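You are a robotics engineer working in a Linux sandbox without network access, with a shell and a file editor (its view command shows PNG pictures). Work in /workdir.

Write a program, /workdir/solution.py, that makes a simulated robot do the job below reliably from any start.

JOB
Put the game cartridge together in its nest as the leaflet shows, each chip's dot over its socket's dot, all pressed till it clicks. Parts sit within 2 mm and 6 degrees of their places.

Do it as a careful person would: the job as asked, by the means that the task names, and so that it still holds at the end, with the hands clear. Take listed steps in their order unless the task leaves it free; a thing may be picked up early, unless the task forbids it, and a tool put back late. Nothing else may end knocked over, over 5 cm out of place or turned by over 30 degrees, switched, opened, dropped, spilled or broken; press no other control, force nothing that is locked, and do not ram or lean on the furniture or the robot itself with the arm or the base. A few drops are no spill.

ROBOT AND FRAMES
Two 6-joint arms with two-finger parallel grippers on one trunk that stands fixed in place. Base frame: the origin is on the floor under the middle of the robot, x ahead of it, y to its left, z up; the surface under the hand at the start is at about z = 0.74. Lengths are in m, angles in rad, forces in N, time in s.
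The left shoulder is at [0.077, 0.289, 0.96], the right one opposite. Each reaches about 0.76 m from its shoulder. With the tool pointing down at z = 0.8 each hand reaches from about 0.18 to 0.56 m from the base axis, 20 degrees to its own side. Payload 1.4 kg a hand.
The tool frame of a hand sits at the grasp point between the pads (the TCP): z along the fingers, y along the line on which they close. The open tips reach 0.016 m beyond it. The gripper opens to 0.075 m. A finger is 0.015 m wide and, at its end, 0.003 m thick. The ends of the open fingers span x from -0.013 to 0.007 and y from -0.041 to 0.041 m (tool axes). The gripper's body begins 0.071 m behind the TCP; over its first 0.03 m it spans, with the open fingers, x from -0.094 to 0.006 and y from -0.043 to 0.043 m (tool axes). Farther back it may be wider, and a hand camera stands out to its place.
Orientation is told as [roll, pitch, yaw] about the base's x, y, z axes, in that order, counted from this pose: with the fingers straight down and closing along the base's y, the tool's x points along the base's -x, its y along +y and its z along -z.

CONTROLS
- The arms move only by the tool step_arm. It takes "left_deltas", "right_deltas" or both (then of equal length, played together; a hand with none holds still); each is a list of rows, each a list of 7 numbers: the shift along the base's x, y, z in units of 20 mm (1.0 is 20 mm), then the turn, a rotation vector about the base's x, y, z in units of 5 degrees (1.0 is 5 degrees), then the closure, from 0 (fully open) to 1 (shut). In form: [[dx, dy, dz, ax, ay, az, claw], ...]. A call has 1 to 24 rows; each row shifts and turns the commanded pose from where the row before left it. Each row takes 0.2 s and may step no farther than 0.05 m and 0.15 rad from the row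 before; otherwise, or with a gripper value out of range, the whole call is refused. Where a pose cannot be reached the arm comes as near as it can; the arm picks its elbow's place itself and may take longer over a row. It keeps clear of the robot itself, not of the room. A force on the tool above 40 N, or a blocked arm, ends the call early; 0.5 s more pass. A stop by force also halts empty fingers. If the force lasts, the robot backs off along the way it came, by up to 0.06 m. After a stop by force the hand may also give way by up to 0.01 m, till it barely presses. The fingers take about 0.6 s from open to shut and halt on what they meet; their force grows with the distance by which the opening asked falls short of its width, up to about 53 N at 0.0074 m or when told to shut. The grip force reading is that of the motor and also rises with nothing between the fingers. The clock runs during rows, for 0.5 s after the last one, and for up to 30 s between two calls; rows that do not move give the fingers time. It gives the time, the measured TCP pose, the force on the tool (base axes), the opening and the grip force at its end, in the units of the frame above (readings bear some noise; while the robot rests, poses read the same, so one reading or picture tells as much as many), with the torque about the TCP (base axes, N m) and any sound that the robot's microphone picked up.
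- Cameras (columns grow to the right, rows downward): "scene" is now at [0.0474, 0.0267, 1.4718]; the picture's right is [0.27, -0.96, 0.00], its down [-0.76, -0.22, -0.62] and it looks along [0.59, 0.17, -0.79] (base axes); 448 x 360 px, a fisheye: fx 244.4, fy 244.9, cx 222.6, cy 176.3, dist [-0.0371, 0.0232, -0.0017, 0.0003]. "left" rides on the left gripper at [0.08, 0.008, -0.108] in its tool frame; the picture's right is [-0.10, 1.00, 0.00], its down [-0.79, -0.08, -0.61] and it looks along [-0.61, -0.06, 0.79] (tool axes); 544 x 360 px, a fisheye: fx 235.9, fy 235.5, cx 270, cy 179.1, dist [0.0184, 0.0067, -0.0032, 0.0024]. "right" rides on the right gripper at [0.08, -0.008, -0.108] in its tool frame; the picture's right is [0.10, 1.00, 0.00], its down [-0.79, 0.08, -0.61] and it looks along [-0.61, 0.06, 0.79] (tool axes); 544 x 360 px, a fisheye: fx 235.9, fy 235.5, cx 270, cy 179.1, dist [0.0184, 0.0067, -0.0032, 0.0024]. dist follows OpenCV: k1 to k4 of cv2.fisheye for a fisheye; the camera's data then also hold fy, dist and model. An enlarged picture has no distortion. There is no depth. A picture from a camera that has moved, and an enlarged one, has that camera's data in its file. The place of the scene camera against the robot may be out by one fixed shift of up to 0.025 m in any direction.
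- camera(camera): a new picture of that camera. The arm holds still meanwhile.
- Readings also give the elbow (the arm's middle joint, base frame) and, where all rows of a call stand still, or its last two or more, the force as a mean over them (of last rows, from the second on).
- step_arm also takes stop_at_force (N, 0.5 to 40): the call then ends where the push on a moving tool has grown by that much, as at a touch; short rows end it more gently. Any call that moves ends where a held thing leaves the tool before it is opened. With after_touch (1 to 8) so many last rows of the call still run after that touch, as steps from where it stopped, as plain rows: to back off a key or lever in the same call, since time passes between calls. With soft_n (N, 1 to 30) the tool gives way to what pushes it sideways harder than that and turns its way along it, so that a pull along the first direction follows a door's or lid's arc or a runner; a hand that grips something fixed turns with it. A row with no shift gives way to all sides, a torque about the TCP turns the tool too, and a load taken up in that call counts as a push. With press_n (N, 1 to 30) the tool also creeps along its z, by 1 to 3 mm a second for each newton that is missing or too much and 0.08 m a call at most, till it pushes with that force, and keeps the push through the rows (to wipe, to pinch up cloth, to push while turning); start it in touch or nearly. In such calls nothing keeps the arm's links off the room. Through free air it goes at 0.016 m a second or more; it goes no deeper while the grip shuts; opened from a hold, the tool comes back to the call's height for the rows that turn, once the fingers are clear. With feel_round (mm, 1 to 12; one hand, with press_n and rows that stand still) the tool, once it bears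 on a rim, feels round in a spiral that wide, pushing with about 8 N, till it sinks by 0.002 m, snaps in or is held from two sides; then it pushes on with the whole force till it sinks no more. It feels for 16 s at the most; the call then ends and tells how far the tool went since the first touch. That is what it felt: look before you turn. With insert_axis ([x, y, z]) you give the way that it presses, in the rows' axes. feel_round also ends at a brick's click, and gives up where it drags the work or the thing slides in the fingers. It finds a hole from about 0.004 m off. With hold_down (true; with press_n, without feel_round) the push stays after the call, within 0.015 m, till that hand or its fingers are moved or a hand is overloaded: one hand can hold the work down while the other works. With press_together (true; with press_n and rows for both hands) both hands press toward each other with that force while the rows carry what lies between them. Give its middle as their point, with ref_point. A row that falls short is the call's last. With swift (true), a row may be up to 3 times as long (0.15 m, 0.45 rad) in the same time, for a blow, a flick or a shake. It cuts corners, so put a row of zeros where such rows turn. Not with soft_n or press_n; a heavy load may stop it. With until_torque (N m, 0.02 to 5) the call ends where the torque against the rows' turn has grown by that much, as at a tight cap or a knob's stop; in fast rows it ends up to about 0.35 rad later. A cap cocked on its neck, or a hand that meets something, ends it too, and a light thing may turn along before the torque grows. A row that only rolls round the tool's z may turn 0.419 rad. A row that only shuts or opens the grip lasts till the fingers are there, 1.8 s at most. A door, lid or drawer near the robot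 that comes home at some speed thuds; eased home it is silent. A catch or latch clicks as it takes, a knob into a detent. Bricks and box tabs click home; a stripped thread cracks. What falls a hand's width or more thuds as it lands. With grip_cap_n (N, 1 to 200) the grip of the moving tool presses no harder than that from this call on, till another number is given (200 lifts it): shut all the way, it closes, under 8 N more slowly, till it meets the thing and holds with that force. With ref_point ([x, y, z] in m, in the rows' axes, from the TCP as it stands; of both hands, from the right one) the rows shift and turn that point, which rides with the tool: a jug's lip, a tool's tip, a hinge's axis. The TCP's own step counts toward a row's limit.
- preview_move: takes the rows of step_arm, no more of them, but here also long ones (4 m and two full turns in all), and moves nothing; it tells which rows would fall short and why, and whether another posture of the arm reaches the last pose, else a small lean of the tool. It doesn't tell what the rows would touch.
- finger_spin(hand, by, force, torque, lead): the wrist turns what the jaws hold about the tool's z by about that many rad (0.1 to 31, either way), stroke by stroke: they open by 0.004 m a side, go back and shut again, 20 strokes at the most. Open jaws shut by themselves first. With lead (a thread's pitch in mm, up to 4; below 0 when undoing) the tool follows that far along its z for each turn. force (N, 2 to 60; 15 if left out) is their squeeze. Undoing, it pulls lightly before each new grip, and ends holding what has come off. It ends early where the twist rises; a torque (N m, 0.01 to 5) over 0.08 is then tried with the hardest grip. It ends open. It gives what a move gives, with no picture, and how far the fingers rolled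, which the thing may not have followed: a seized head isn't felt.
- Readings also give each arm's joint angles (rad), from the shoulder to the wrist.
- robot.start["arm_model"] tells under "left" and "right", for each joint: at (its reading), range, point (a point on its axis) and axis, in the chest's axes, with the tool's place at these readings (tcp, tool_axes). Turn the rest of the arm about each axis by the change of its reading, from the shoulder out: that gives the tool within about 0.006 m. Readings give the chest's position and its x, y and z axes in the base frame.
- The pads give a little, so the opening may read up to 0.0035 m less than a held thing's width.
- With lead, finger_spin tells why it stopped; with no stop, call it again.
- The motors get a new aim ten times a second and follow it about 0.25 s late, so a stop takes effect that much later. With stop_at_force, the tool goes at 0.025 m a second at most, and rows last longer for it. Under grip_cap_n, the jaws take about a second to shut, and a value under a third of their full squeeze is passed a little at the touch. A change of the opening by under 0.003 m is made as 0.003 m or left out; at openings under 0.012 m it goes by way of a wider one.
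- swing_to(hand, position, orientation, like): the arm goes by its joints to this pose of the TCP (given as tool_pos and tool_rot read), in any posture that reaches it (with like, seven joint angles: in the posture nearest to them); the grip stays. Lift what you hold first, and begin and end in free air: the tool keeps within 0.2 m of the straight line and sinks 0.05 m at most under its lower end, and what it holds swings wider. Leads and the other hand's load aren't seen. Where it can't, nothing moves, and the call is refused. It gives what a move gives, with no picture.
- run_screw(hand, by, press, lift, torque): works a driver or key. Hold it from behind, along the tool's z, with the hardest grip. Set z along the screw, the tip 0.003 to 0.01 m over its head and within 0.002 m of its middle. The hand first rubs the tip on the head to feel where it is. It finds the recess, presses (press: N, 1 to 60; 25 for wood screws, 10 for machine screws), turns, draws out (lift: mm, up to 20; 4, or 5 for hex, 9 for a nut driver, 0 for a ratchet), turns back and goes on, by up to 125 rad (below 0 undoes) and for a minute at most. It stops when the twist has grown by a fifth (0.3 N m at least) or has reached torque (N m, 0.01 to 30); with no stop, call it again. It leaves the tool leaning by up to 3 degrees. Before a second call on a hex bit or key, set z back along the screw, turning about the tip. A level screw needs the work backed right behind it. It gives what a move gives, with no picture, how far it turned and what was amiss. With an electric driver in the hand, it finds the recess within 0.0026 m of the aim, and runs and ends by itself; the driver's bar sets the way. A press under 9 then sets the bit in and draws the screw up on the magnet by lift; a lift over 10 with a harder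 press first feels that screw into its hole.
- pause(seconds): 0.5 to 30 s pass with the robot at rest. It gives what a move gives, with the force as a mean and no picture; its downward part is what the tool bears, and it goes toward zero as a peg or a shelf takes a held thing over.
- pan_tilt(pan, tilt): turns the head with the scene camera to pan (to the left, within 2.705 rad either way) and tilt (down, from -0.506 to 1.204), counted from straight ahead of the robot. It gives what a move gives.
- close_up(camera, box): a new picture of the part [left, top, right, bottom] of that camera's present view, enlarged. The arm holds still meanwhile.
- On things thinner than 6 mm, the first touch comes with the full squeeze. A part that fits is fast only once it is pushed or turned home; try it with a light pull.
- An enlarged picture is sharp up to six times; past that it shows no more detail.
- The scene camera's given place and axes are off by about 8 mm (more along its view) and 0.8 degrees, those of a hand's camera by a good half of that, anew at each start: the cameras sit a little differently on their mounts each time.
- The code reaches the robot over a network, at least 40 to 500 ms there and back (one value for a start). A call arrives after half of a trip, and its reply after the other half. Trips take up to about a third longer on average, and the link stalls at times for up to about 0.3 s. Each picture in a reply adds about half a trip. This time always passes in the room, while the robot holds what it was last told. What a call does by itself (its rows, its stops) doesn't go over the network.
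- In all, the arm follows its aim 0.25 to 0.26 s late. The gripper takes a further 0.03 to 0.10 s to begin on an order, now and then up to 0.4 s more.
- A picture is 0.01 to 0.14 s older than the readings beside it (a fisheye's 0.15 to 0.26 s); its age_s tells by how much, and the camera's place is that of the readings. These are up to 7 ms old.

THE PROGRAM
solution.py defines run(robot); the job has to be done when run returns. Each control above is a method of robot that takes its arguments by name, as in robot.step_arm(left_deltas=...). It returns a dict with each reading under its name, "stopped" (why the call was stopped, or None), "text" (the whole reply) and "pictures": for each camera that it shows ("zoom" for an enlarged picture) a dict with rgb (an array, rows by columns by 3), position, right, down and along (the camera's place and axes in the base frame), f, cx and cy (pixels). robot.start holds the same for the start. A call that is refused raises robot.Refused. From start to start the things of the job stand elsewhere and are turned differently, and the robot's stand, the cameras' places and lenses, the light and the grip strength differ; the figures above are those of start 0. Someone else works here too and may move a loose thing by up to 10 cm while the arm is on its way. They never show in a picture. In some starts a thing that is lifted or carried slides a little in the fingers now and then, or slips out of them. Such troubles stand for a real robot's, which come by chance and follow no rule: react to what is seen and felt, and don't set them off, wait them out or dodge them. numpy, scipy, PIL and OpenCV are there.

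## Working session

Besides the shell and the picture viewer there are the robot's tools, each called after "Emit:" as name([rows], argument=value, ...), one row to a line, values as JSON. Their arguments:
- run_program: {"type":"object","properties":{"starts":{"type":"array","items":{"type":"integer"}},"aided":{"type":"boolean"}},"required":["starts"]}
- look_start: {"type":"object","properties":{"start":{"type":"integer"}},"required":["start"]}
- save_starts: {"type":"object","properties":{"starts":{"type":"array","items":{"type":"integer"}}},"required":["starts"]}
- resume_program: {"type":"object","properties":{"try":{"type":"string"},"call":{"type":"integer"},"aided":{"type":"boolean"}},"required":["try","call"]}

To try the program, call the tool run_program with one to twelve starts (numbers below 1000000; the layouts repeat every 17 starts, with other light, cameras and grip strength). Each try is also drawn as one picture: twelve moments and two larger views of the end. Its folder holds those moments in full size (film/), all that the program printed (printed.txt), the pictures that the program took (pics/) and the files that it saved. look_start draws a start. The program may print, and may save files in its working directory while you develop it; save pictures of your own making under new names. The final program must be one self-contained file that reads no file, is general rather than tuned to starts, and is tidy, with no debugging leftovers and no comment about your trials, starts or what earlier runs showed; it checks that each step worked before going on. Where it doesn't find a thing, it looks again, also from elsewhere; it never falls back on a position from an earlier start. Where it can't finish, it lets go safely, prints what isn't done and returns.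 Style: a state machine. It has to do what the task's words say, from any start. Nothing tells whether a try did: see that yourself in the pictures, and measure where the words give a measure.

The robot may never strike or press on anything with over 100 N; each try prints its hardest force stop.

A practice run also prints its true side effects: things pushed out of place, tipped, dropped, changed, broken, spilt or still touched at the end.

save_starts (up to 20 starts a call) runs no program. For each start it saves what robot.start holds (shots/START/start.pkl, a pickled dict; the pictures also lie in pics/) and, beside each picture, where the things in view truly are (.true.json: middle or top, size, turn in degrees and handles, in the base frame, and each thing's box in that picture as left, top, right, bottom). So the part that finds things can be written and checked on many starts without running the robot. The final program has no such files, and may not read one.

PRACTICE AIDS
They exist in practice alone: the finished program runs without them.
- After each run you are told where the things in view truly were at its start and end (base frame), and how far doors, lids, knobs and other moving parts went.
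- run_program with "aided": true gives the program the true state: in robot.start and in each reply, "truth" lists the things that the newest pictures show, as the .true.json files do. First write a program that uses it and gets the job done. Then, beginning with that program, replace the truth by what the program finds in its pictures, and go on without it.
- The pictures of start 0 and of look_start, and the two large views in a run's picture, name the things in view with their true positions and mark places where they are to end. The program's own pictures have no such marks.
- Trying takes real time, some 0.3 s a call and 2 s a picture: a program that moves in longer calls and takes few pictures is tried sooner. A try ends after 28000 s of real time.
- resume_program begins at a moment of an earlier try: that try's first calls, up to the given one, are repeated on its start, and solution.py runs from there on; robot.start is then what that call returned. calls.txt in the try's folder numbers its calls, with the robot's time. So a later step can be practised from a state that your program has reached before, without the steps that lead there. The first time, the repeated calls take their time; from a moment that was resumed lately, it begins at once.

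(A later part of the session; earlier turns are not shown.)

View /workdir/v/a.png

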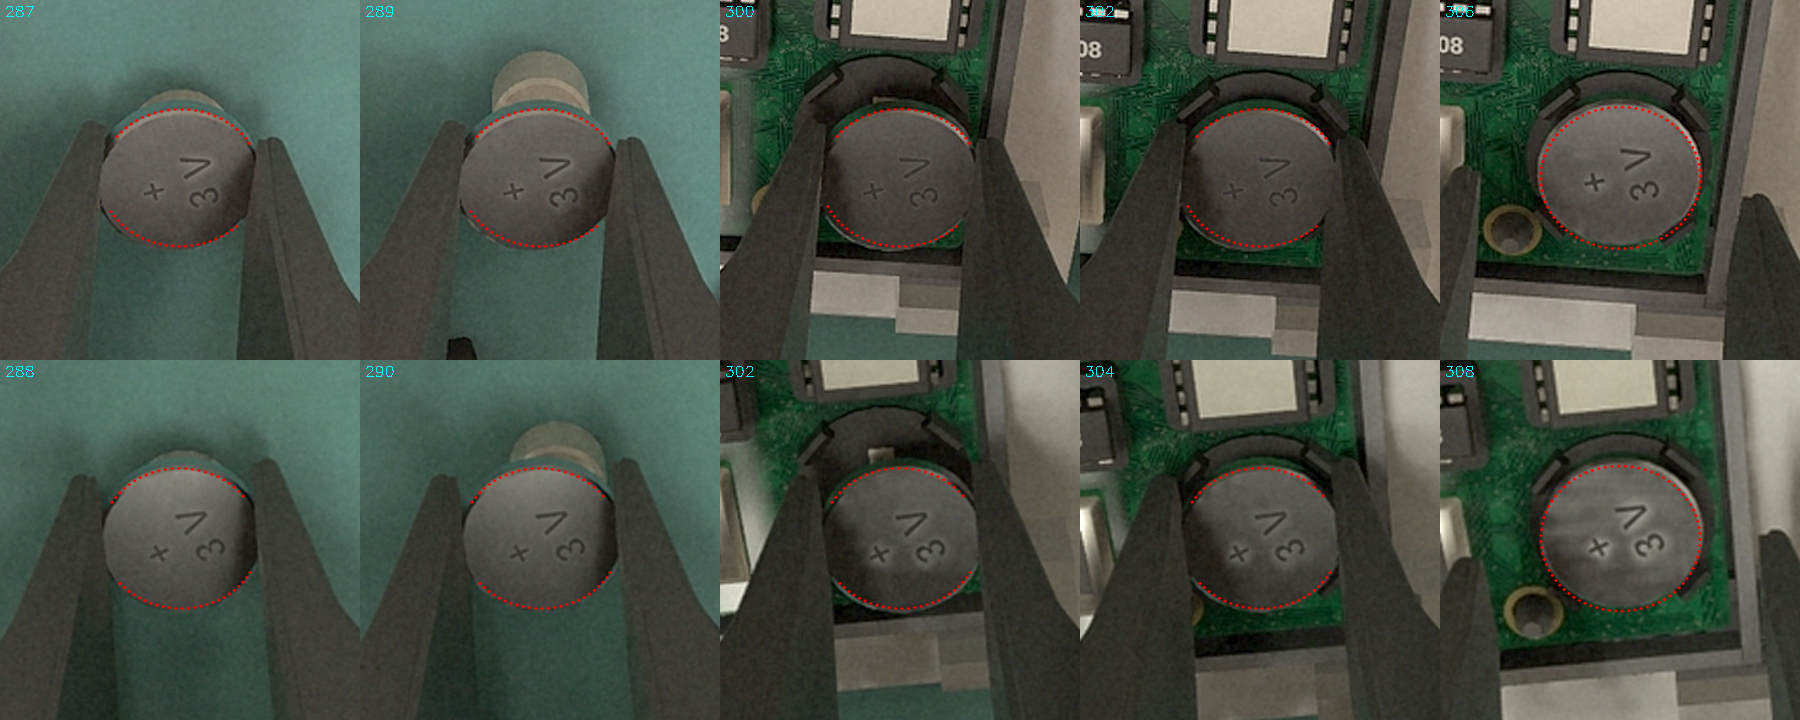

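```bash
cd /workdir && cat build.py && cat src/a_geometry.py && sed -n 1,113p src/b_shapes.py && sed -n 168,220p src/b_shapes.py
```

```text
import glob,sys,re
src=''.join(open(f).read() for f in sorted(glob.glob('/workdir/src/[a-y]_*.py')))
open('/workdir/core.py','w').write(src.rstrip()+'\n')
if 'final' in sys.argv: src=re.sub(r'(?m)^ *note\(.*\n','',src)
if len(sys.argv)>1:
    open('/workdir/solution.py','w').write(src.rstrip()+'\n'+''.join('\n\n'+open(f).read() for f in sys.argv[1:] if f!='final'))
"""Puts the game cartridge together in its nest.

Lengths are in mm and angles in rad unless a name says otherwise. Poses are 4 x 4
matrices in the tray's frame: its origin is on the mat under the middle of the nest,
x points to the leaflet and z up. A hand's pose is that of the middle of its fingertips.
"""
import itertools

import cv2
import numpy as np

# ---------------------------------------------------------------- rigid geometry

DEG = np.pi / 180
DOWN = np.diag([-1.0, 1.0, -1.0])


def rotation(vector):
    return cv2.Rodrigues(np.array(vector, float))[0]


def rotation_vector(matrix):
    axis = np.array([matrix[2, 1] - matrix[1, 2], matrix[0, 2] - matrix[2, 0],
                     matrix[1, 0] - matrix[0, 1]]) / 2
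    sine, cosine = np.linalg.norm(axis), (np.trace(matrix) - 1) / 2
    if cosine < -0.99:
        return cv2.Rodrigues(np.ascontiguousarray(matrix))[0].ravel()
    return axis if sine < 1e-9 else axis * np.arctan2(sine, cosine) / sine


def pose(point=(0, 0, 0), axes=np.eye(3)):
    result = np.eye(4)
    result[:3, :3], result[:3, 3] = axes, point
    return result


def level(x, y, z, yaw_deg=0.0):
    return pose((x, y, z), rotation((0, 0, yaw_deg * DEG)))


def hand_pose(point, yaw_deg, pitch_deg):
    """Fingers down; a positive pitch leans their tips away from the hand's camera."""
    return level(*point, yaw_deg) @ pose(axes=rotation((0, -pitch_deg * DEG, 0)) @ DOWN)


def inverse(frame):
    return pose(-frame[:3, :3].T @ frame[:3, 3], frame[:3, :3].T)


def carry(frame, points):
    return np.asarray(points) @ frame[:3, :3].T + frame[:3, 3]


def raised(frame, height):
    return pose((0, 0, height)) @ frame


def twist(step, centre):
    """The motion that shifts by step[:3] and turns by step[3:] about the centre."""
    axes = rotation(step[3:])
    return pose(centre - axes @ centre + step[:3], axes)


def gap(goal, frame):
    """The shift and turn that take a frame to its goal."""
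    return np.r_[goal[:3, 3] - frame[:3, 3], rotation_vector(goal[:3, :3] @ frame[:3, :3].T)]


def yaw_of(frame):
    return np.arctan2(-frame[0, 1], frame[1, 1]) / DEG


def tilt_of(frame):
    return np.arccos(np.clip(frame[2, 2], -1, 1)) / DEG


def spread(shift, turn_deg, axes=np.eye(3)):
    """The covariance of a pose, from its standard deviations along the given axes."""
    both = np.kron(np.eye(2), axes)
    deviations = np.r_[np.ones(3) * shift, np.ones(3) * turn_deg * DEG]
    return both @ np.diag(deviations ** 2) @ both.T


# ---------------------------------------------------------------- what the things look like

class Shape:
    """Points on a thing's visible edges, and boxes that fill its body.

    An edge's shade is 1 where its left side (the inside of an outline) is the brighter
    one, -1 where it is the darker one and 0 where the light decides.
    """

    def __init__(self, spacing=1.5):
        self.spacing = spacing
        self.points, self.tangents = np.zeros((0, 3)), np.zeros((0, 3))
        self.shades, self.boxes = np.zeros(0), np.zeros((0, 2, 3))

    def add(self, points, tangents, shade):
        self.points = np.vstack([self.points, points])
        self.tangents = np.vstack([self.tangents, np.broadcast_to(tangents, points.shape)])
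        self.shades = np.r_[self.shades, np.broadcast_to(shade, len(points))]

    def line(self, start, end, shade=0, margin=0.7):
        span = np.subtract(end, start, dtype=float)
        length = np.linalg.norm(span)
        count = max(1, round((length - 2 * margin) / self.spacing))
        along = margin + (length - 2 * margin) * (np.arange(count) + 0.5) / count
        self.add(start + np.outer(along, span / length), span / length, shade)

    def path(self, corners, z, shade=0, margin=0.7):
        for start, end in zip(corners, corners[1:]):
            self.line((*start, z), (*end, z), shade, margin)

    def rectangle(self, x, y, width, length, z, shade=0, margin=0.7):
        signs = (1, -1), (1, 1), (-1, 1), (-1, -1), (1, -1)
        self.path([(x + a * width / 2, y + b * length / 2) for a, b in signs], z, shade, margin)

    def circle(self, x, y, radius, z, shade=0, least=14):
        count = max(least, round(2 * np.pi * radius / self.spacing))
        angle = np.arange(count) * 2 * np.pi / count
        cos, sin, zero = np.cos(angle), np.sin(angle), np.zeros(count)
        self.add(np.c_[x + radius * cos, y + radius * sin, z + zero], np.c_[-sin, cos, zero], shade)

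    def box(self, x, y, width, length, bottom, top):
        corners = [(x - width / 2, y - length / 2, bottom), (x + width / 2, y + length / 2, top)]
        self.boxes = np.concatenate([self.boxes, [corners]])

    def include(self, other, frame=np.eye(4), chosen=slice(None)):
        self.add(carry(frame, other.points[chosen]), other.tangents[chosen] @ frame[:3, :3].T,
                 other.shades[chosen])
        return self


PEGS = (18, 34), (0, -40)


def back_shape():
    shape = Shape(2.0)
    shape.path([(-29, 50), (-29, -50), (29, -50), (29, 50)], 13.8)
    shape.path([(-26.5, 50), (-26.5, -47.5), (26.5, -47.5), (26.5, 50)], 13.8, -1)
    shape.line((26, 50, 8.1), (-26, 50, 8.1), -1)
    shape.box(0, -48.75, 58, 2.5, 5.75, 13.8)
    for side in -1, 1:
        shape.box(side * 27.75, 0, 2.5, 100, 5.75, 13.8)
    for y, left, right in (34, -26, 13), (-3, -26, 26), (-40, -26, -5), (-40, 5, 26):
        shape.line((left, y - 1.57, 11.5), (right, y - 1.57, 11.5), 1)
        shape.line((right, y + 1.57, 11.5), (left, y + 1.57, 11.5), 1)
    for x, y in PEGS:
        shape.circle(x, y, 4.56, 11.5, 1)
        shape.box(x, y, 3.5, 3.5, 11.5, 16.5)
    return shape


def nest_shape():
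    shape = Shape(2.0)
    shape.rectangle(0, 0, 85.7, 127.65, 5.75, 1, 5)
    shape.box(0, 0, 85, 127, 0, 5.75)
    top = [(31.5, 52.5), (31.5, 37.9), (36.07, 37.9), (36.07, 57.1), (16.9, 57.1), (16.9, 52.5), (31.5, 52.5)]
    for a, b in itertools.product((-1, 1), repeat=2):
        shape.path([(a * x, b * y) for x, y in top], 18.05, margin=0.5)
        shape.path([(a * 29.06, b * 37.9), (a * 29.06, b * 50.2), (a * 16.9, b * 50.2)], 15.8)
        shape.box(a * 33.78, b * 47.5, 4.57, 19.2, 5.75, 18.05)
        shape.box(a * 26.48, b * 54.8, 19.17, 4.6, 5.75, 18.05)
    return shape


PADS = (50, -125, 10.2), (-20, -125, 10.2), (-90, -125, 10.2)
BOARD_FOAM, CELL_POST, SHIELD_BLOCK = (35, 140, 12), (15, -190, 9), (-55, -190, 8)
MAT_HEIGHT, TABLE = 748.0, -8.0
MAT_LOW, MAT_HIGH = np.array([-185, -240]), np.array([115, 240])
LEAFLET_FOOT, LEAFLET_LEAN = 120, 0.5


def tray_shape():
    """All that is fixed on the tray: the nest, the parts' holders and the job ticket."""
    shape = nest_shape()
    for x, y, top in PADS:
        shape.rectangle(x, y, 29.86, 51.93, 10, 0, 2)
        shape.rectangle(x, y, 29.86, 51.93, 0.2, -1, 2)
        shape.box(x, y, 29.7, 51.8, 0, top)
    for (x, y, top), size in (BOARD_FOAM, (30, 70)), (CELL_POST, (9, 9)), (SHIELD_BLOCK, (12, 26)):
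        shape.box(x, y, *size, 0, top)
    shape.box(110, 190, 12, 80, 0, 46)
    return shape


def mat_shape(eye):
    """The mat's free edges. From outside, the tray's dark side shows beyond them."""
    shape = Shape(4.0)
    (near, right), (far, left) = MAT_LOW + 0.8, MAT_HIGH - 0.8
    for start, end, outside in (((far, left), (near, left), eye[1] > left), ((near, left), (near, right), eye[0] < near),
                                ((near, right), (far, right), eye[1] < right)):
        shape.path([start, end], 0, int(outside), 10)
    return shape




def shield_shape():
    shape = Shape(0.8)
    shape.rectangle(0, 0, 18.1, 20.05, 5.1, 0, 1.2)
    shape.box(0, 0, 18.1, 20.05, 0, 5.1)
    return shape


def front_shape():
    shape = Shape(2.0)
    shape.rectangle(0, 0, 58, 100, 12, 0, 2)
    shape.box(0, 0, 58, 100, 0, 12)
    shape.rectangle(0, 7.9, 46.08, 66.2, 12)
    shape.circle(14.55, -13.35, 4.05, 12, 1)
    shape.path([(0, -25.2), (-5.5, -13.3), (9.3, 1.25), (-7.3, 17.2), (3.8, 27.8), (-9.1, 41)], 12, 1)
    return shape


FINGER_FRONT = 6.4
PAD_HALF_WIDTH, PAD_REACH = 7.2, 2.0


def finger_section(height):
    """A finger's back edge, inner face and outer face at this height above its tip."""
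    return -6.44 - 0.842 * height, 0.03 * height - 0.16, max(2.8 + 0.173 * height, 0.412 * height - 3.62)


def finger_corners(side, opening, heights):
    corners = []
    for height in heights:
        back, inner, outer = finger_section(height)
        corners += [(x, side * (opening / 2 + y), -height)
                    for x, y in ((FINGER_FRONT, inner), (FINGER_FRONT, outer), (back, inner), (back, inner + 2.8))]
    return np.array(corners)


def fingers_shape(opening):
    """The outline of both fingers as their own camera sees it."""
    shape = Shape(0.7)
    for side in -1, 1:
        for low, high in (2, 26), (31, 50):
            shape.line(*finger_corners(side, opening, (low, high))[[1, 5]], side, 0)
        shape.line(*finger_corners(side, opening, (2, 35))[[2, 6]], -side, 0)
        inner, end = side * (opening / 2 - 0.16), side * (opening / 2 + 1.9)
        shape.line((4.4, inner, -0.1), (-2.1, inner, -0.1), -side, 0)
        shape.add(np.array([(6.2, end + y, -0.1) for y in np.linspace(-0.3, 0.3, 6)]), (0, 1, 0), 1)
    return shape
```

```bash
cd /workdir && cat src/f_plan.py
```

```text
# ---------------------------------------------------------------- choosing grips and ways

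PITCHES = range(-20, 46, 5)
TRAVEL_HEIGHT = 42.0
RELAY_COST = 3.0


def tips_on(point, yaw_deg, pitch_deg, depth, most_ahead=np.inf):
    """The hand that reaches the depth below a point, with the dipped part of its pads round it.

    Leaning pads dip with one corner; that lies at most so far ahead of the point.
    """
    x, height = np.mgrid[-16:PAD_HALF_WIDTH:0.2, -PAD_REACH:12:0.2].reshape(2, -1)
    outline = x > np.minimum(-PAD_HALF_WIDTH, finger_section(0)[0] - 0.842 * height)
    pad = carry(hand_pose((0, 0, 0), 0, pitch_deg), np.c_[x, 0 * x, -height][outline])
    corner = pad[pad[:, 2].argmin()]
    middle = pad[pad[:, 2] < corner[2] + depth, 0].mean()
    if abs(pitch_deg) > 7:
        middle = np.clip(middle, corner[0] - most_ahead, corner[0] + most_ahead)
    return level(*point, yaw_deg) @ hand_pose((-middle, 0, -corner[2] - depth), 0, pitch_deg)


def hand_points(opening):
    """Points on the fingers, the gripper's body, the wrist and the camera."""
    points = []
    for side, height in itertools.product((-1, 1), (-PAD_REACH, 0, 2, 4, 7, 11, 18, 27, 50)):
        back, inner, outer = finger_section(max(height, 0))
        for x in np.linspace(back, FINGER_FRONT, 7 if height < 12 else 3):
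            points += [(x, side * (opening / 2 + y), -height) for y in (inner, outer)]
    points += itertools.product((-94, -44, 6), (-55, 0, 55), (-87, -130))
    points += itertools.product((-85, -5), (-35, 35), (-190, -260))
    points += itertools.product((65, 105), (-30, 30), (-100, -135))
    return np.array(points)


class Grip:
    """A way for one arm to hold a part: the fingertips' pose in the part's frame."""

    def __init__(self, arm, tips, width, cost=0.0):
        self.arm, self.tips, self.width, self.cost = arm, tips, width, cost


def grip_on(part):
    """The grip that the part is held with, if it is."""
    return part.hand and Grip(part.hand, inverse(part.in_hand), part.hand.opening)


class Planner:
    def __init__(self, bench):
        self.bench = bench
        self.failed_poses = []

    def grips(self, part):
        """Leaning pads reach deeper, where there is room, since they hold with a corner."""
        grips = []
        for yaw, pitch, offset in itertools.product((0, 90, 180, 270), PITCHES, part.grip_offsets):
            width = part.size[1 - yaw // 90 % 2]
            if width > FULL_OPENING - 12:
                continue
            middle = carry(level(0, 0, part.size[2], yaw), (offset, 0, 0))
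            full = part.grip_depth + min(abs(pitch) / 20, 1.4 if part.is_round else 0.8)
            cost = (pitch / 25) ** 2 + abs(offset) / 15 + (width < 12) + 0.6 * (part.is_round and abs(pitch) > 7)
            for depth in {full, min(part.grip_depth, 5.0)}:
                tips = tips_on(middle, yaw, pitch, depth, 3 if part.is_round else np.inf)
                grips += [Grip(arm, tips, width, cost + 1.5 * (depth < full)) for arm in self.bench.arms]
        return grips

    def blocked(self, frames, opening, part=None, margin=0.3):
        """Whether the hand, at each of these poses, would meet something other than the part."""
        points = hand_points(opening) @ np.swapaxes(frames[:, :3, :3], 1, 2) + frames[:, None, :3, 3]
        x, y, z = np.moveaxis(points, 2, 0)
        over_mat = ((points[..., :2] > MAT_LOW) & (points[..., :2] < MAT_HIGH)).all(2)
        hit = z < np.where(over_mat, 0, TABLE) - 1.8
        hit |= (x > LEAFLET_FOOT + LEAFLET_LEAN * z - 6 - 3 * margin) & (np.abs(y) < 220) & (z < 270)
        for shape, place in self.bench.solids(without=part):
            local = carry(inverse(place), points)
            for low, high in shape.boxes:
                hit |= ((local > low - margin) & (local < high + (margin, margin, -0.3))).all(2)
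        return hit.any(1)

    def crowding(self, frames, opening, part):
        """What it costs to work close to other things; infinite where the hand does not fit."""
        return np.where(self.blocked(frames, opening, part), np.inf, self.blocked(frames, opening, part, 2.2) * 0.7)

    def room(self, tips, width, part, give=0.0):
        """By how much the fingers can open around a part, if the hand may give way aside by this share of it."""
        def fits(room):
            frames = np.array([tips @ pose((0, side * give * room, 0)) for side in (-1, 0, 1)])
            return not self.blocked(frames, width + room, part, 0.5 if give else 1).all()

        return max([3.5] + [room for room in (5, 7, 10) if fits(room)])

    def strain(self, arm, frames):
        """What it costs the arm to work at each of these poses; infinite out of its reach.

        It moves poorly with a joint near its limit, with its elbow nearly straight, across the chest,
        and with the back of its gripper at the trunk.
        """
        backs = carry(inverse(arm.footing()), frames[:, :3] @ (-94, 0, -110, 1))
        cost = 4.0 * (np.hypot(backs[:, 0], backs[:, 1]) < 205)
        for height in 0, 20:
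            angles, reached = arm.solve(raised(frames, height))
            near_limit = np.maximum(0, 1 - np.minimum(angles - arm.chain.low, arm.chain.high - angles) / 0.15)
            stretched = np.maximum(0, 0.85 - angles[:, 2]) / 0.2
            across_chest = np.clip((angles[:, :2] - (0.82, 1.04)) / 0.1, 0, 1).prod(1)
            cost += np.where(reached, 1.2 * (near_limit ** 2).sum(1) + stretched ** 2 + 2 * across_chest, np.inf)
        for failed in (frame for other, frame in self.failed_poses if other is arm):
            near = np.linalg.norm(frames[:, :2, 3] - failed[:2, 3], axis=1) < 25
            cost += near * ((frames[:, :3, :3] * failed[:3, :3]).sum((1, 2)) > 1 + 2 * np.cos(12 * DEG))
        return cost

    def costs(self, part, grips, places):
        """For each grip and each place of the part: the cost, and which of its like turns is meant."""
        turned = np.array([[place @ level(0, 0, 0, 360 * k / part.turns) for k in range(part.turns)] for place in places])
        costs = np.zeros((len(grips), len(places), part.turns))
        for arm, width in {(grip.arm, grip.width) for grip in grips}:
            chosen = [k for k, grip in enumerate(grips) if (grip.arm, grip.width) == (arm, width)]
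            frames = np.array([turned @ grips[k].tips for k in chosen]).reshape(-1, 4, 4)
            cost = self.strain(arm, frames)
            open_to = np.flatnonzero(np.isfinite(cost))
            cost[open_to] += self.crowding(frames[open_to], width + 3.5, part)
            costs[chosen] = cost.reshape(len(chosen), len(places), part.turns)
        costs += np.array([grip.cost for grip in grips])[:, None, None] / 2
        return costs.min(2), turned[np.arange(len(places)), costs.argmin(2)]

    def relay_places(self, part):
        """Level places, turned every way, where the part may be put down to be taken anew."""
        others = [carry(place, box) for shape, place in self.bench.solids(without=part)
                  for low, high in shape.boxes for box in [list(itertools.product(*zip(low, high)))]]
        low, high = np.min(others, 1)[:, :2], np.max(others, 1)[:, :2]
        room = part.radius + 6
        spots = [(x, y, 0) for x, y in itertools.product((-135, -105, -75), range(-175, 176, 35))
                 if np.linalg.norm(np.maximum(0, np.maximum(low - (x, y), (x, y) - high)), axis=1).min() > max(room, 28)]
        spots = sorted(spots, key=lambda spot: np.linalg.norm(spot))[:6]
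        if part.size[2] == CHIP_HEIGHT:
            taken = [other.likely_at if other.pose is None else other.pose[:3, 3]
                     for other in self.bench.parts if other is not part]
            spots += [pad for pad in PADS if all(
                point is None or np.linalg.norm(np.subtract(point, pad)[:2]) > 45 for point in taken)]
        places = [level(*spot, yaw) for spot in spots for yaw in range(0, 360 // part.turns, 30)]
        return places + ([part.taken_from] if part.hand else [])

    def resting_place(self, part, held):
        """A free place that the hand can bring the part to."""
        costs, poses = self.costs(part, [held], self.relay_places(part))
        if not np.isfinite(costs.min()):
            raise Trouble("there is no free place in reach")
        return poses[0, costs.argmin()]

    def route(self, part, seat, held=None):
        """The first leg of the best way to the seat: a grip, the part's pose in it, and where it goes."""
        grips = self.grips(part) + ([held] if held else [])
        places = [part.pose, seat]
        for widen in False, True:
            if widen:
                places += self.relay_places(part)
            costs, poses = self.costs(part, grips, places)
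            if held:
                costs[:, 0] = np.inf
                costs[-1, 0] = 0
            legs = (costs[:, :, None] + costs[:, None]).min(0)
            detour = np.array([np.linalg.norm(place[:3, 3] - part.pose[:3, 3]) / 400 for place in places])
            rest = np.full(len(places), np.inf)
            for _ in range(3):
                rest[1] = 0
                rest = RELAY_COST + detour + (legs + rest).min(1)
            rest[:2] = np.inf, 0
            totals = costs[:, :1] + costs + rest
            if totals.min() < RELAY_COST + 1:
                break
        if not np.isfinite(totals.min()):
            raise Trouble("no arm can bring it to its seat")
        grip, place = np.unravel_index(totals.argmin(), totals.shape)
        chosen = grips[grip]
        if chosen is not held and part.pose[2, 3] < 1:
            # On the bare mat the pads reach no deeper than the part's foot.
            chosen.tips = raised(chosen.tips, max(0, -0.2 - carry(chosen.tips, hand_points(0))[:, 2].min()))
        return chosen, poses[grip, 0], poses[grip, place], place == 1

    def viewpoint(self, point, height, arms, avoid_yaws=()):
        """One of the arms (the first by choice) and a pose from which its camera sees the point."""
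        choices = list(itertools.product(range(-120, 121, 30), range(-15, 46, 10)))
        frames = np.array([hand_pose(np.add(point, (0, 0, height)), yaw, pitch)
                           @ pose((-height * (0.25 + min(pitch, 0) * DEG), 0, 0)) for yaw, pitch in choices])
        barred = self.blocked(frames, FULL_OPENING)
        costs = np.array([self.strain(arm, frames) + np.where(barred, np.inf, rank) + [
            (pitch / 20) ** 2 + abs(yaw - yaw_of(arm.tips)) / 200 + 3 * any(abs(yaw - other) < 50 for other in avoid_yaws)
            for yaw, pitch in choices] for rank, arm in enumerate(arms)])
        if not np.isfinite(costs.min()):
            raise Trouble("no hand gets there to look")
        arm, choice = np.unravel_index(costs.argmin(), costs.shape)
        return arms[arm], frames[choice]

    def pressing_pose(self, part, seat, arms):
        """One of the arms (the first by choice) and a pose with its shut fingers on the seated part."""
        choices = list(itertools.product(range(-180, 180, 15), PITCHES))
        frames = np.array([tips_on(carry(seat, (0, 0, part.size[2])), *choice, 0.3) for choice in choices])
        crowding = self.crowding(frames, 0, part)
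        costs = np.array([self.strain(arm, frames) + crowding + 3 * rank + [
            (pitch / 20) ** 2 + abs(yaw - yaw_of(arm.tips)) / 200 for yaw, pitch in choices]
            for rank, arm in enumerate(arms)])
        if not np.isfinite(costs.min()):
            raise Trouble("no hand gets there to press")
        arm, choice = np.unravel_index(costs.argmin(), costs.shape)
        return arms[arm], frames[choice]
```

```bash
cd /workdir && ls && wc -l src/*.py && cat build.py && cat ed.py && cat dev.py | head -80
```

```text
al.py
allow.npy
an1.py
an10.py
an11.py
an12.py
an13.py
an14.py
an15.py
an16.py
an2.py
an3.py
an4.py
an5.py
an6.py
an7.py
an8.py
an9.py
ba.py
board.pkl
build.py
cache
ch.py
cl.py
col.py
core.py
crop.py
cum.py
cv.py
dev.py
dump.py
dv.py
e1.py
ed.py
exph.py
fingcam.pkl
fr.py
gr.py
gr2.py
hold.py
hunt.py
kin0.py
lg.py
log.txt
ls.py
lt.py
lu.py
lx.py
m_board.py
m_fing.py
m_fing2.py
m_fing3.py
m_front.py
m_misc.py
m_nest.py
m_small.py
mat.py
mat2.py
mat3.py
mat4.py
mk.sh
mkcache.py
mkstate.py
mock.py
mont.py
nest.pkl
nud.py
o1.txt
o2.txt
off.py
pics
pl.py
pv.py
reg.py
rel.py
replay.py
rg.py
rp.py
rpl.py
rr.py
runs
rz.py
sh.py
shots
sl.py
sm.py
small.pkl
sol012.py
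sol013.py
sol019.py
sol022.py
sol024.py
sol035.py
sol038.py
sol042.py
sol043.py
solution.py
src
src013
src019
src024
src035
src038
src042
src043
st.py
start0
t1.py
t10.py
t2.py
t3.py
t4.py
t5.py
t6.py
t7.py
t8.py
t9.py
v
x1.py
x2.py
x3.py
zc.py
   83 src/a_geometry.py
  217 src/b_shapes.py
  176 src/c_vision.py
  312 src/d_arm.py
  379 src/e_bench.py
  207 src/f_plan.py
  330 src/g_skills.py
  225 src/h_job.py
 1929 total
import glob,sys,re
src=''.join(open(f).read() for f in sorted(glob.glob('/workdir/src/[a-y]_*.py')))
open('/workdir/core.py','w').write(src.rstrip()+'\n')
if 'final' in sys.argv: src=re.sub(r'(?m)^ *note\(.*\n','',src)
if len(sys.argv)>1:
    open('/workdir/solution.py','w').write(src.rstrip()+'\n'+''.join('\n\n'+open(f).read() for f in sys.argv[1:] if f!='final'))
def rep(f,a,b,n=1):
    f=f if '/' in f or f.endswith('.py') else [x for x in __import__('glob').glob('/workdir/src/'+f+'_*.py')][0]
    s=open(f).read();assert s.count(a)>=1,('missing',f,a[:60]);assert n==0 or s.count(a)==n,('count',s.count(a),a[:60]);open(f,'w').write(s.replace(a,b))
def between(f,a,b,new):
    f=f if '/' in f or f.endswith('.py') else [x for x in __import__('glob').glob('/workdir/src/'+f+'_*.py')][0]
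    s=open(f).read();i=s.index(a);j=s.index(b,i) if b else len(s);open(f,'w').write(s[:i]+new+s[j:])
import pickle, time
np.set_printoptions(precision=2,suppress=True,linewidth=220)
VIEWS=[];STATE=dict(n=0,t=0,draw=None)
U=np.array([1,1,1,57.3,57.3,57.3]);LOG=[]
def note(*a):
    LOG.append(' '.join([f"[{STATE['n']} {STATE['t']:.0f}s]"]+[str(round(float(x),2) if isinstance(x,(float,np.floating)) else x) for x in a]))
    if STATE['draw']: print(LOG[-1][:300])
    if not STATE['draw']: open('log.txt','a').write(LOG[-1]+'\n')
class Recorder:
    def __init__(s,robot): s._r=robot;s.start=robot.start;s.Refused=robot.Refused;s.log=[]
    def __getattr__(s,m):
        def call(**k):
            r=getattr(s._r,m)(**k);STATE['n']+=1;STATE['t']=r.get('time_s',STATE['t'])
            s.log.append((m,k,{**r,'pictures':{c:{a:b for a,b in p.items() if a!='rgb'} for c,p in r.get('pictures',{}).items()}}))
            if r.get('stopped'): note('STOPPED',r['stopped'])
            if m=='step_arm':
                for l in r['text'].splitlines():
                    if 'out of reach' in l or not l.startswith(('stop','time_s','left','right','chest','head ')): note('TEXT',l[:400])
            return r
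        return call
    def save(s):
        if not STATE['draw']: pickle.dump(dict(start=s.start,log=s.log),open('rec.pkl','wb'))
_reg=Bench.register
def _register(self,view,centre,doubt):
    c0=view.camera.copy();fit=_reg(self,view,centre,doubt)
    m=np.r_[carry(inverse(fit.motion),centre)-centre,-rotation_vector(fit.motion[:3,:3])/DEG]
    note('  reg q',fit.quality,fit.seen,m,'sd',np.sqrt(np.diag(doubt))[:3].round(1));STATE['view']=view
    if STATE['draw']: STATE['draw'](self,view)
    return fit
Bench.register=_register
_refit=Bench.refit
def _refit2(self,view,*a,**k):
    q=_refit(self,view,*a,**k)
    if STATE['draw']: STATE['draw'](self,view)
    return q
Bench.refit=_refit2
_seat=Bench.lies_in_seat
def _seat2(self,view,*a):
    q=_seat(self,view,*a)
    if STATE['draw']: STATE['draw'](self,view)
    return q
Bench.lies_in_seat=_seat2
_near=Bench.find_near
def _near2(self,view,part,*a):
    f=_near(self,view,part,*a)
    note('found',f is not None and np.r_[f[:3,3],yaw_of(f),tilt_of(f)])
    if STATE['draw'] and f is not None:
        o=part.pose;part.pose=f;STATE['draw'](self,view);part.pose=o
    return f
Bench.find_near=_near2
_watch=Hands.watch
def _watch2(self,*a,**k):
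    v=_watch(self,*a,**k)
    if STATE['draw']: STATE['draw'](self.bench,v)
    return v
Hands.watch=_watch2
def run(robot):
    rec=Recorder(robot)
    try: Job(rec).run()
    finally: rec.save()
```

```bash
cd /workdir && cat src/a_*.py src/b_*.py
```

```text
"""Puts the game cartridge together in its nest.

Lengths are in mm and angles in rad unless a name says otherwise. Poses are 4 x 4
matrices in the tray's frame: its origin is on the mat under the middle of the nest,
x points to the leaflet and z up. A hand's pose is that of the middle of its fingertips.
"""
import itertools

import cv2
import numpy as np

# ---------------------------------------------------------------- rigid geometry

DEG = np.pi / 180
DOWN = np.diag([-1.0, 1.0, -1.0])


def rotation(vector):
    return cv2.Rodrigues(np.array(vector, float))[0]


def rotation_vector(matrix):
    axis = np.array([matrix[2, 1] - matrix[1, 2], matrix[0, 2] - matrix[2, 0],
                     matrix[1, 0] - matrix[0, 1]]) / 2
    sine, cosine = np.linalg.norm(axis), (np.trace(matrix) - 1) / 2
    if cosine < -0.99:
        return cv2.Rodrigues(np.ascontiguousarray(matrix))[0].ravel()
    return axis if sine < 1e-9 else axis * np.arctan2(sine, cosine) / sine


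def pose(point=(0, 0, 0), axes=np.eye(3)):
    result = np.eye(4)
    result[:3, :3], result[:3, 3] = axes, point
    return result


def level(x, y, z, yaw_deg=0.0):
    return pose((x, y, z), rotation((0, 0, yaw_deg * DEG)))


def hand_pose(point, yaw_deg, pitch_deg):
    """Fingers down; a positive pitch leans their tips away from the hand's camera."""
    return level(*point, yaw_deg) @ pose(axes=rotation((0, -pitch_deg * DEG, 0)) @ DOWN)


def inverse(frame):
    return pose(-frame[:3, :3].T @ frame[:3, 3], frame[:3, :3].T)


def carry(frame, points):
    return np.asarray(points) @ frame[:3, :3].T + frame[:3, 3]


def raised(frame, height):
    return pose((0, 0, height)) @ frame


def twist(step, centre):
    """The motion that shifts by step[:3] and turns by step[3:] about the centre."""
    axes = rotation(step[3:])
    return pose(centre - axes @ centre + step[:3], axes)


def gap(goal, frame):
    """The shift and turn that take a frame to its goal."""
    return np.r_[goal[:3, 3] - frame[:3, 3], rotation_vector(goal[:3, :3] @ frame[:3, :3].T)]


def yaw_of(frame):
    return np.arctan2(-frame[0, 1], frame[1, 1]) / DEG


def tilt_of(frame):
    return np.arccos(np.clip(frame[2, 2], -1, 1)) / DEG


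def spread(shift, turn_deg, axes=np.eye(3)):
    """The covariance of a pose, from its standard deviations along the given axes."""
    both = np.kron(np.eye(2), axes)
    deviations = np.r_[np.ones(3) * shift, np.ones(3) * turn_deg * DEG]
    return both @ np.diag(deviations ** 2) @ both.T


# ---------------------------------------------------------------- what the things look like

class Shape:
    """Points on a thing's visible edges, and boxes that fill its body.

    An edge's shade is 1 where its left side (the inside of an outline) is the brighter
    one, -1 where it is the darker one and 0 where the light decides.
    """

    def __init__(self, spacing=1.5):
        self.spacing = spacing
        self.points, self.tangents = np.zeros((0, 3)), np.zeros((0, 3))
        self.shades, self.boxes = np.zeros(0), np.zeros((0, 2, 3))

    def add(self, points, tangents, shade):
        self.points = np.vstack([self.points, points])
        self.tangents = np.vstack([self.tangents, np.broadcast_to(tangents, points.shape)])
        self.shades = np.r_[self.shades, np.broadcast_to(shade, len(points))]

    def line(self, start, end, shade=0, margin=0.7):
        span = np.subtract(end, start, dtype=float)
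        length = np.linalg.norm(span)
        count = max(1, round((length - 2 * margin) / self.spacing))
        along = margin + (length - 2 * margin) * (np.arange(count) + 0.5) / count
        self.add(start + np.outer(along, span / length), span / length, shade)

    def path(self, corners, z, shade=0, margin=0.7):
        for start, end in zip(corners, corners[1:]):
            self.line((*start, z), (*end, z), shade, margin)

    def rectangle(self, x, y, width, length, z, shade=0, margin=0.7):
        signs = (1, -1), (1, 1), (-1, 1), (-1, -1), (1, -1)
        self.path([(x + a * width / 2, y + b * length / 2) for a, b in signs], z, shade, margin)

    def circle(self, x, y, radius, z, shade=0, least=14):
        count = max(least, round(2 * np.pi * radius / self.spacing))
        angle = np.arange(count) * 2 * np.pi / count
        cos, sin, zero = np.cos(angle), np.sin(angle), np.zeros(count)
        self.add(np.c_[x + radius * cos, y + radius * sin, z + zero], np.c_[-sin, cos, zero], shade)

    def box(self, x, y, width, length, bottom, top):
        corners = [(x - width / 2, y - length / 2, bottom), (x + width / 2, y + length / 2, top)]
        self.boxes = np.concatenate([self.boxes, [corners]])

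    def include(self, other, frame=np.eye(4), chosen=slice(None)):
        self.add(carry(frame, other.points[chosen]), other.tangents[chosen] @ frame[:3, :3].T,
                 other.shades[chosen])
        return self


PEGS = (18, 34), (0, -40)


def back_shape():
    shape = Shape(2.0)
    shape.path([(-29, 50), (-29, -50), (29, -50), (29, 50)], 13.8)
    shape.path([(-26.5, 50), (-26.5, -47.5), (26.5, -47.5), (26.5, 50)], 13.8, -1)
    shape.line((26, 50, 8.1), (-26, 50, 8.1), -1)
    shape.box(0, -48.75, 58, 2.5, 5.75, 13.8)
    for side in -1, 1:
        shape.box(side * 27.75, 0, 2.5, 100, 5.75, 13.8)
    for y, left, right in (34, -26, 13), (-3, -26, 26), (-40, -26, -5), (-40, 5, 26):
        shape.line((left, y - 1.57, 11.5), (right, y - 1.57, 11.5), 1)
        shape.line((right, y + 1.57, 11.5), (left, y + 1.57, 11.5), 1)
    for x, y in PEGS:
        shape.circle(x, y, 4.56, 11.5, 1)
        shape.box(x, y, 3.5, 3.5, 11.5, 16.5)
    return shape


def nest_shape():
    shape = Shape(2.0)
    shape.rectangle(0, 0, 85.7, 127.65, 5.75, 1, 5)
    shape.box(0, 0, 85, 127, 0, 5.75)
    top = [(31.5, 52.5), (31.5, 37.9), (36.07, 37.9), (36.07, 57.1), (16.9, 57.1), (16.9, 52.5), (31.5, 52.5)]
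    for a, b in itertools.product((-1, 1), repeat=2):
        shape.path([(a * x, b * y) for x, y in top], 18.05, margin=0.5)
        shape.path([(a * 29.06, b * 37.9), (a * 29.06, b * 50.2), (a * 16.9, b * 50.2)], 15.8)
        shape.box(a * 33.78, b * 47.5, 4.57, 19.2, 5.75, 18.05)
        shape.box(a * 26.48, b * 54.8, 19.17, 4.6, 5.75, 18.05)
    return shape


PADS = (50, -125, 10.2), (-20, -125, 10.2), (-90, -125, 10.2)
BOARD_FOAM, CELL_POST, SHIELD_BLOCK = (35, 140, 12), (15, -190, 9), (-55, -190, 8)
MAT_HEIGHT, TABLE = 748.0, -8.0
MAT_LOW, MAT_HIGH = np.array([-185, -240]), np.array([115, 240])
LEAFLET_FOOT, LEAFLET_LEAN = 120, 0.5


def tray_shape():
    """All that is fixed on the tray: the nest, the parts' holders and the job ticket."""
    shape = nest_shape()
    for x, y, top in PADS:
        shape.rectangle(x, y, 29.86, 51.93, 10, 0, 2)
        shape.rectangle(x, y, 29.86, 51.93, 0.2, -1, 2)
        shape.box(x, y, 29.7, 51.8, 0, top)
    for (x, y, top), size in (BOARD_FOAM, (30, 70)), (CELL_POST, (9, 9)), (SHIELD_BLOCK, (12, 26)):
        shape.box(x, y, *size, 0, top)
    shape.box(110, 190, 12, 80, 0, 46)
    return shape


def mat_shape(eye):
    """The mat's free edges. From outside, the tray's dark side shows beyond them."""
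    shape = Shape(4.0)
    (near, right), (far, left) = MAT_LOW + 0.8, MAT_HIGH - 0.8
    for start, end, outside in (((far, left), (near, left), eye[1] > left), ((near, left), (near, right), eye[0] < near),
                                ((near, right), (far, right), eye[1] < right)):
        shape.path([start, end], 0, int(outside), 10)
    return shape


def board_shape():
    shape = Shape(2.0)
    shape.rectangle(0, 0, 50.6, 89.7, 1.6, 0, 2.5)
    shape.box(0, 0, 50.6, 89.7, 0, 1.6)
    shape.line((-23.5, 38.57, 1.6), (23.5, 38.57, 1.6), 1)
    for x, y in PEGS:
        shape.circle(x, y, 3.81, 1.6)
        shape.circle(x, y, 2.76, 1.6, -1)
    for x, y, width, length in (13.5, 8, 20.09, 42.68), (-13.5, 13, 20.09, 32.54), (-13, -11.5, 22.36, 12.45):
        shape.rectangle(x, y, width, length, 6.07, 0, 2)
        shape.box(x, y, width, length, 1.6, 6.07)
    for side in -1, 1:
        shape.rectangle(13.5 + side * 7.62, 8, 1.64, 39.78, 6.07, -1, 0.6)
        shape.rectangle(-13.5 + side * 7.62, 13, 1.64, 29.6, 6.07, -1, 0.6)
        shape.rectangle(-13, -11.5 + side * 3.81, 19.46, 1.64, 6.07, -1, 0.6)
    for x, y in (13.5, 26.73), (-13.5, 26.65), (-21.56, -11.5):
        shape.circle(x, y, 1.88, 6.14, 1)
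    shape.circle(13, -28, 11.62, 2.77)
    shape.rectangle(13, -28, 3.19, 12.18, 2.82, 1, 0.5)
    for a, b in itertools.product((-1, 1), repeat=2):
        shape.box(13 + a * 9, -28 + b * 9, 3.6, 3.6, 1.6, 6.1)
    shape.rectangle(-14, -30.5, 15.08, 17.07, 3.76, 0, 1.2)
    shape.box(-14, -30.5, 15.08, 17.07, 1.6, 3.76)
    shape.rectangle(-14, -30.5, 9.09, 9.09, 5.05, -1)
    shape.box(-14, -30.5, 9.09, 9.09, 1.6, 5.05)
    return shape


CHIP_HEIGHT = 7.3


def chip_shape(width, length, pins, pin_reach, dot, label_length=None):
    """A chip standing on its pins, with its dot toward +y."""
    shape = Shape(1.2)
    shape.rectangle(0, 0, width, length, CHIP_HEIGHT)
    shape.box(0, 0, width, length, 3.5, CHIP_HEIGHT)
    shape.circle(0, dot, 1.88, CHIP_HEIGHT, 1, least=48)
    if label_length:
        shape.rectangle(0, -2.5, 11.13, label_length, CHIP_HEIGHT, 1)
    shoulder = CHIP_HEIGHT - 1.8
    for side, y in itertools.product((-1, 1), (np.arange(pins) - (pins - 1) / 2) * 2.54):
        shape.add(np.array([[side * pin_reach, y, shoulder]]), (0, side, 0), 1)
        for end in -1, 1:
            shape.add(np.array([[side * (pin_reach - 0.4), y + end * 0.775, shoulder]]), (-end, 0, 0), 1)
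    return shape


def cell_shape():
    shape = Shape(0.8)
    shape.circle(0, 0, 9.7, 3.1)
    shape.box(0, 0, 18, 8, 0, 3.1)
    shape.box(0, 0, 8, 18, 0, 3.1)
    shape.box(0, 0, 13.6, 13.6, 0, 3.1)
    return shape


def shield_shape():
    shape = Shape(0.8)
    shape.rectangle(0, 0, 18.1, 20.05, 5.1, 0, 1.2)
    shape.box(0, 0, 18.1, 20.05, 0, 5.1)
    return shape


def front_shape():
    shape = Shape(2.0)
    shape.rectangle(0, 0, 58, 100, 12, 0, 2)
    shape.box(0, 0, 58, 100, 0, 12)
    shape.rectangle(0, 7.9, 46.08, 66.2, 12)
    shape.circle(14.55, -13.35, 4.05, 12, 1)
    shape.path([(0, -25.2), (-5.5, -13.3), (9.3, 1.25), (-7.3, 17.2), (3.8, 27.8), (-9.1, 41)], 12, 1)
    return shape


FINGER_FRONT = 6.4
PAD_HALF_WIDTH, PAD_REACH = 7.2, 2.0


def finger_section(height):
    """A finger's back edge, inner face and outer face at this height above its tip."""
    return -6.44 - 0.842 * height, 0.03 * height - 0.16, max(2.8 + 0.173 * height, 0.412 * height - 3.62)


def finger_corners(side, opening, heights):
    corners = []
    for height in heights:
        back, inner, outer = finger_section(height)
        corners += [(x, side * (opening / 2 + y), -height)
                    for x, y in ((FINGER_FRONT, inner), (FINGER_FRONT, outer), (back, inner), (back, inner + 2.8))]
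    return np.array(corners)


def fingers_shape(opening):
    """The outline of both fingers as their own camera sees it."""
    shape = Shape(0.7)
    for side in -1, 1:
        for low, high in (2, 26), (31, 50):
            shape.line(*finger_corners(side, opening, (low, high))[[1, 5]], side, 0)
        shape.line(*finger_corners(side, opening, (2, 35))[[2, 6]], -side, 0)
        inner, end = side * (opening / 2 - 0.16), side * (opening / 2 + 1.9)
        shape.line((4.4, inner, -0.1), (-2.1, inner, -0.1), -side, 0)
        shape.add(np.array([(6.2, end + y, -0.1) for y in np.linspace(-0.3, 0.3, 6)]), (0, 1, 0), 1)
    return shape
```

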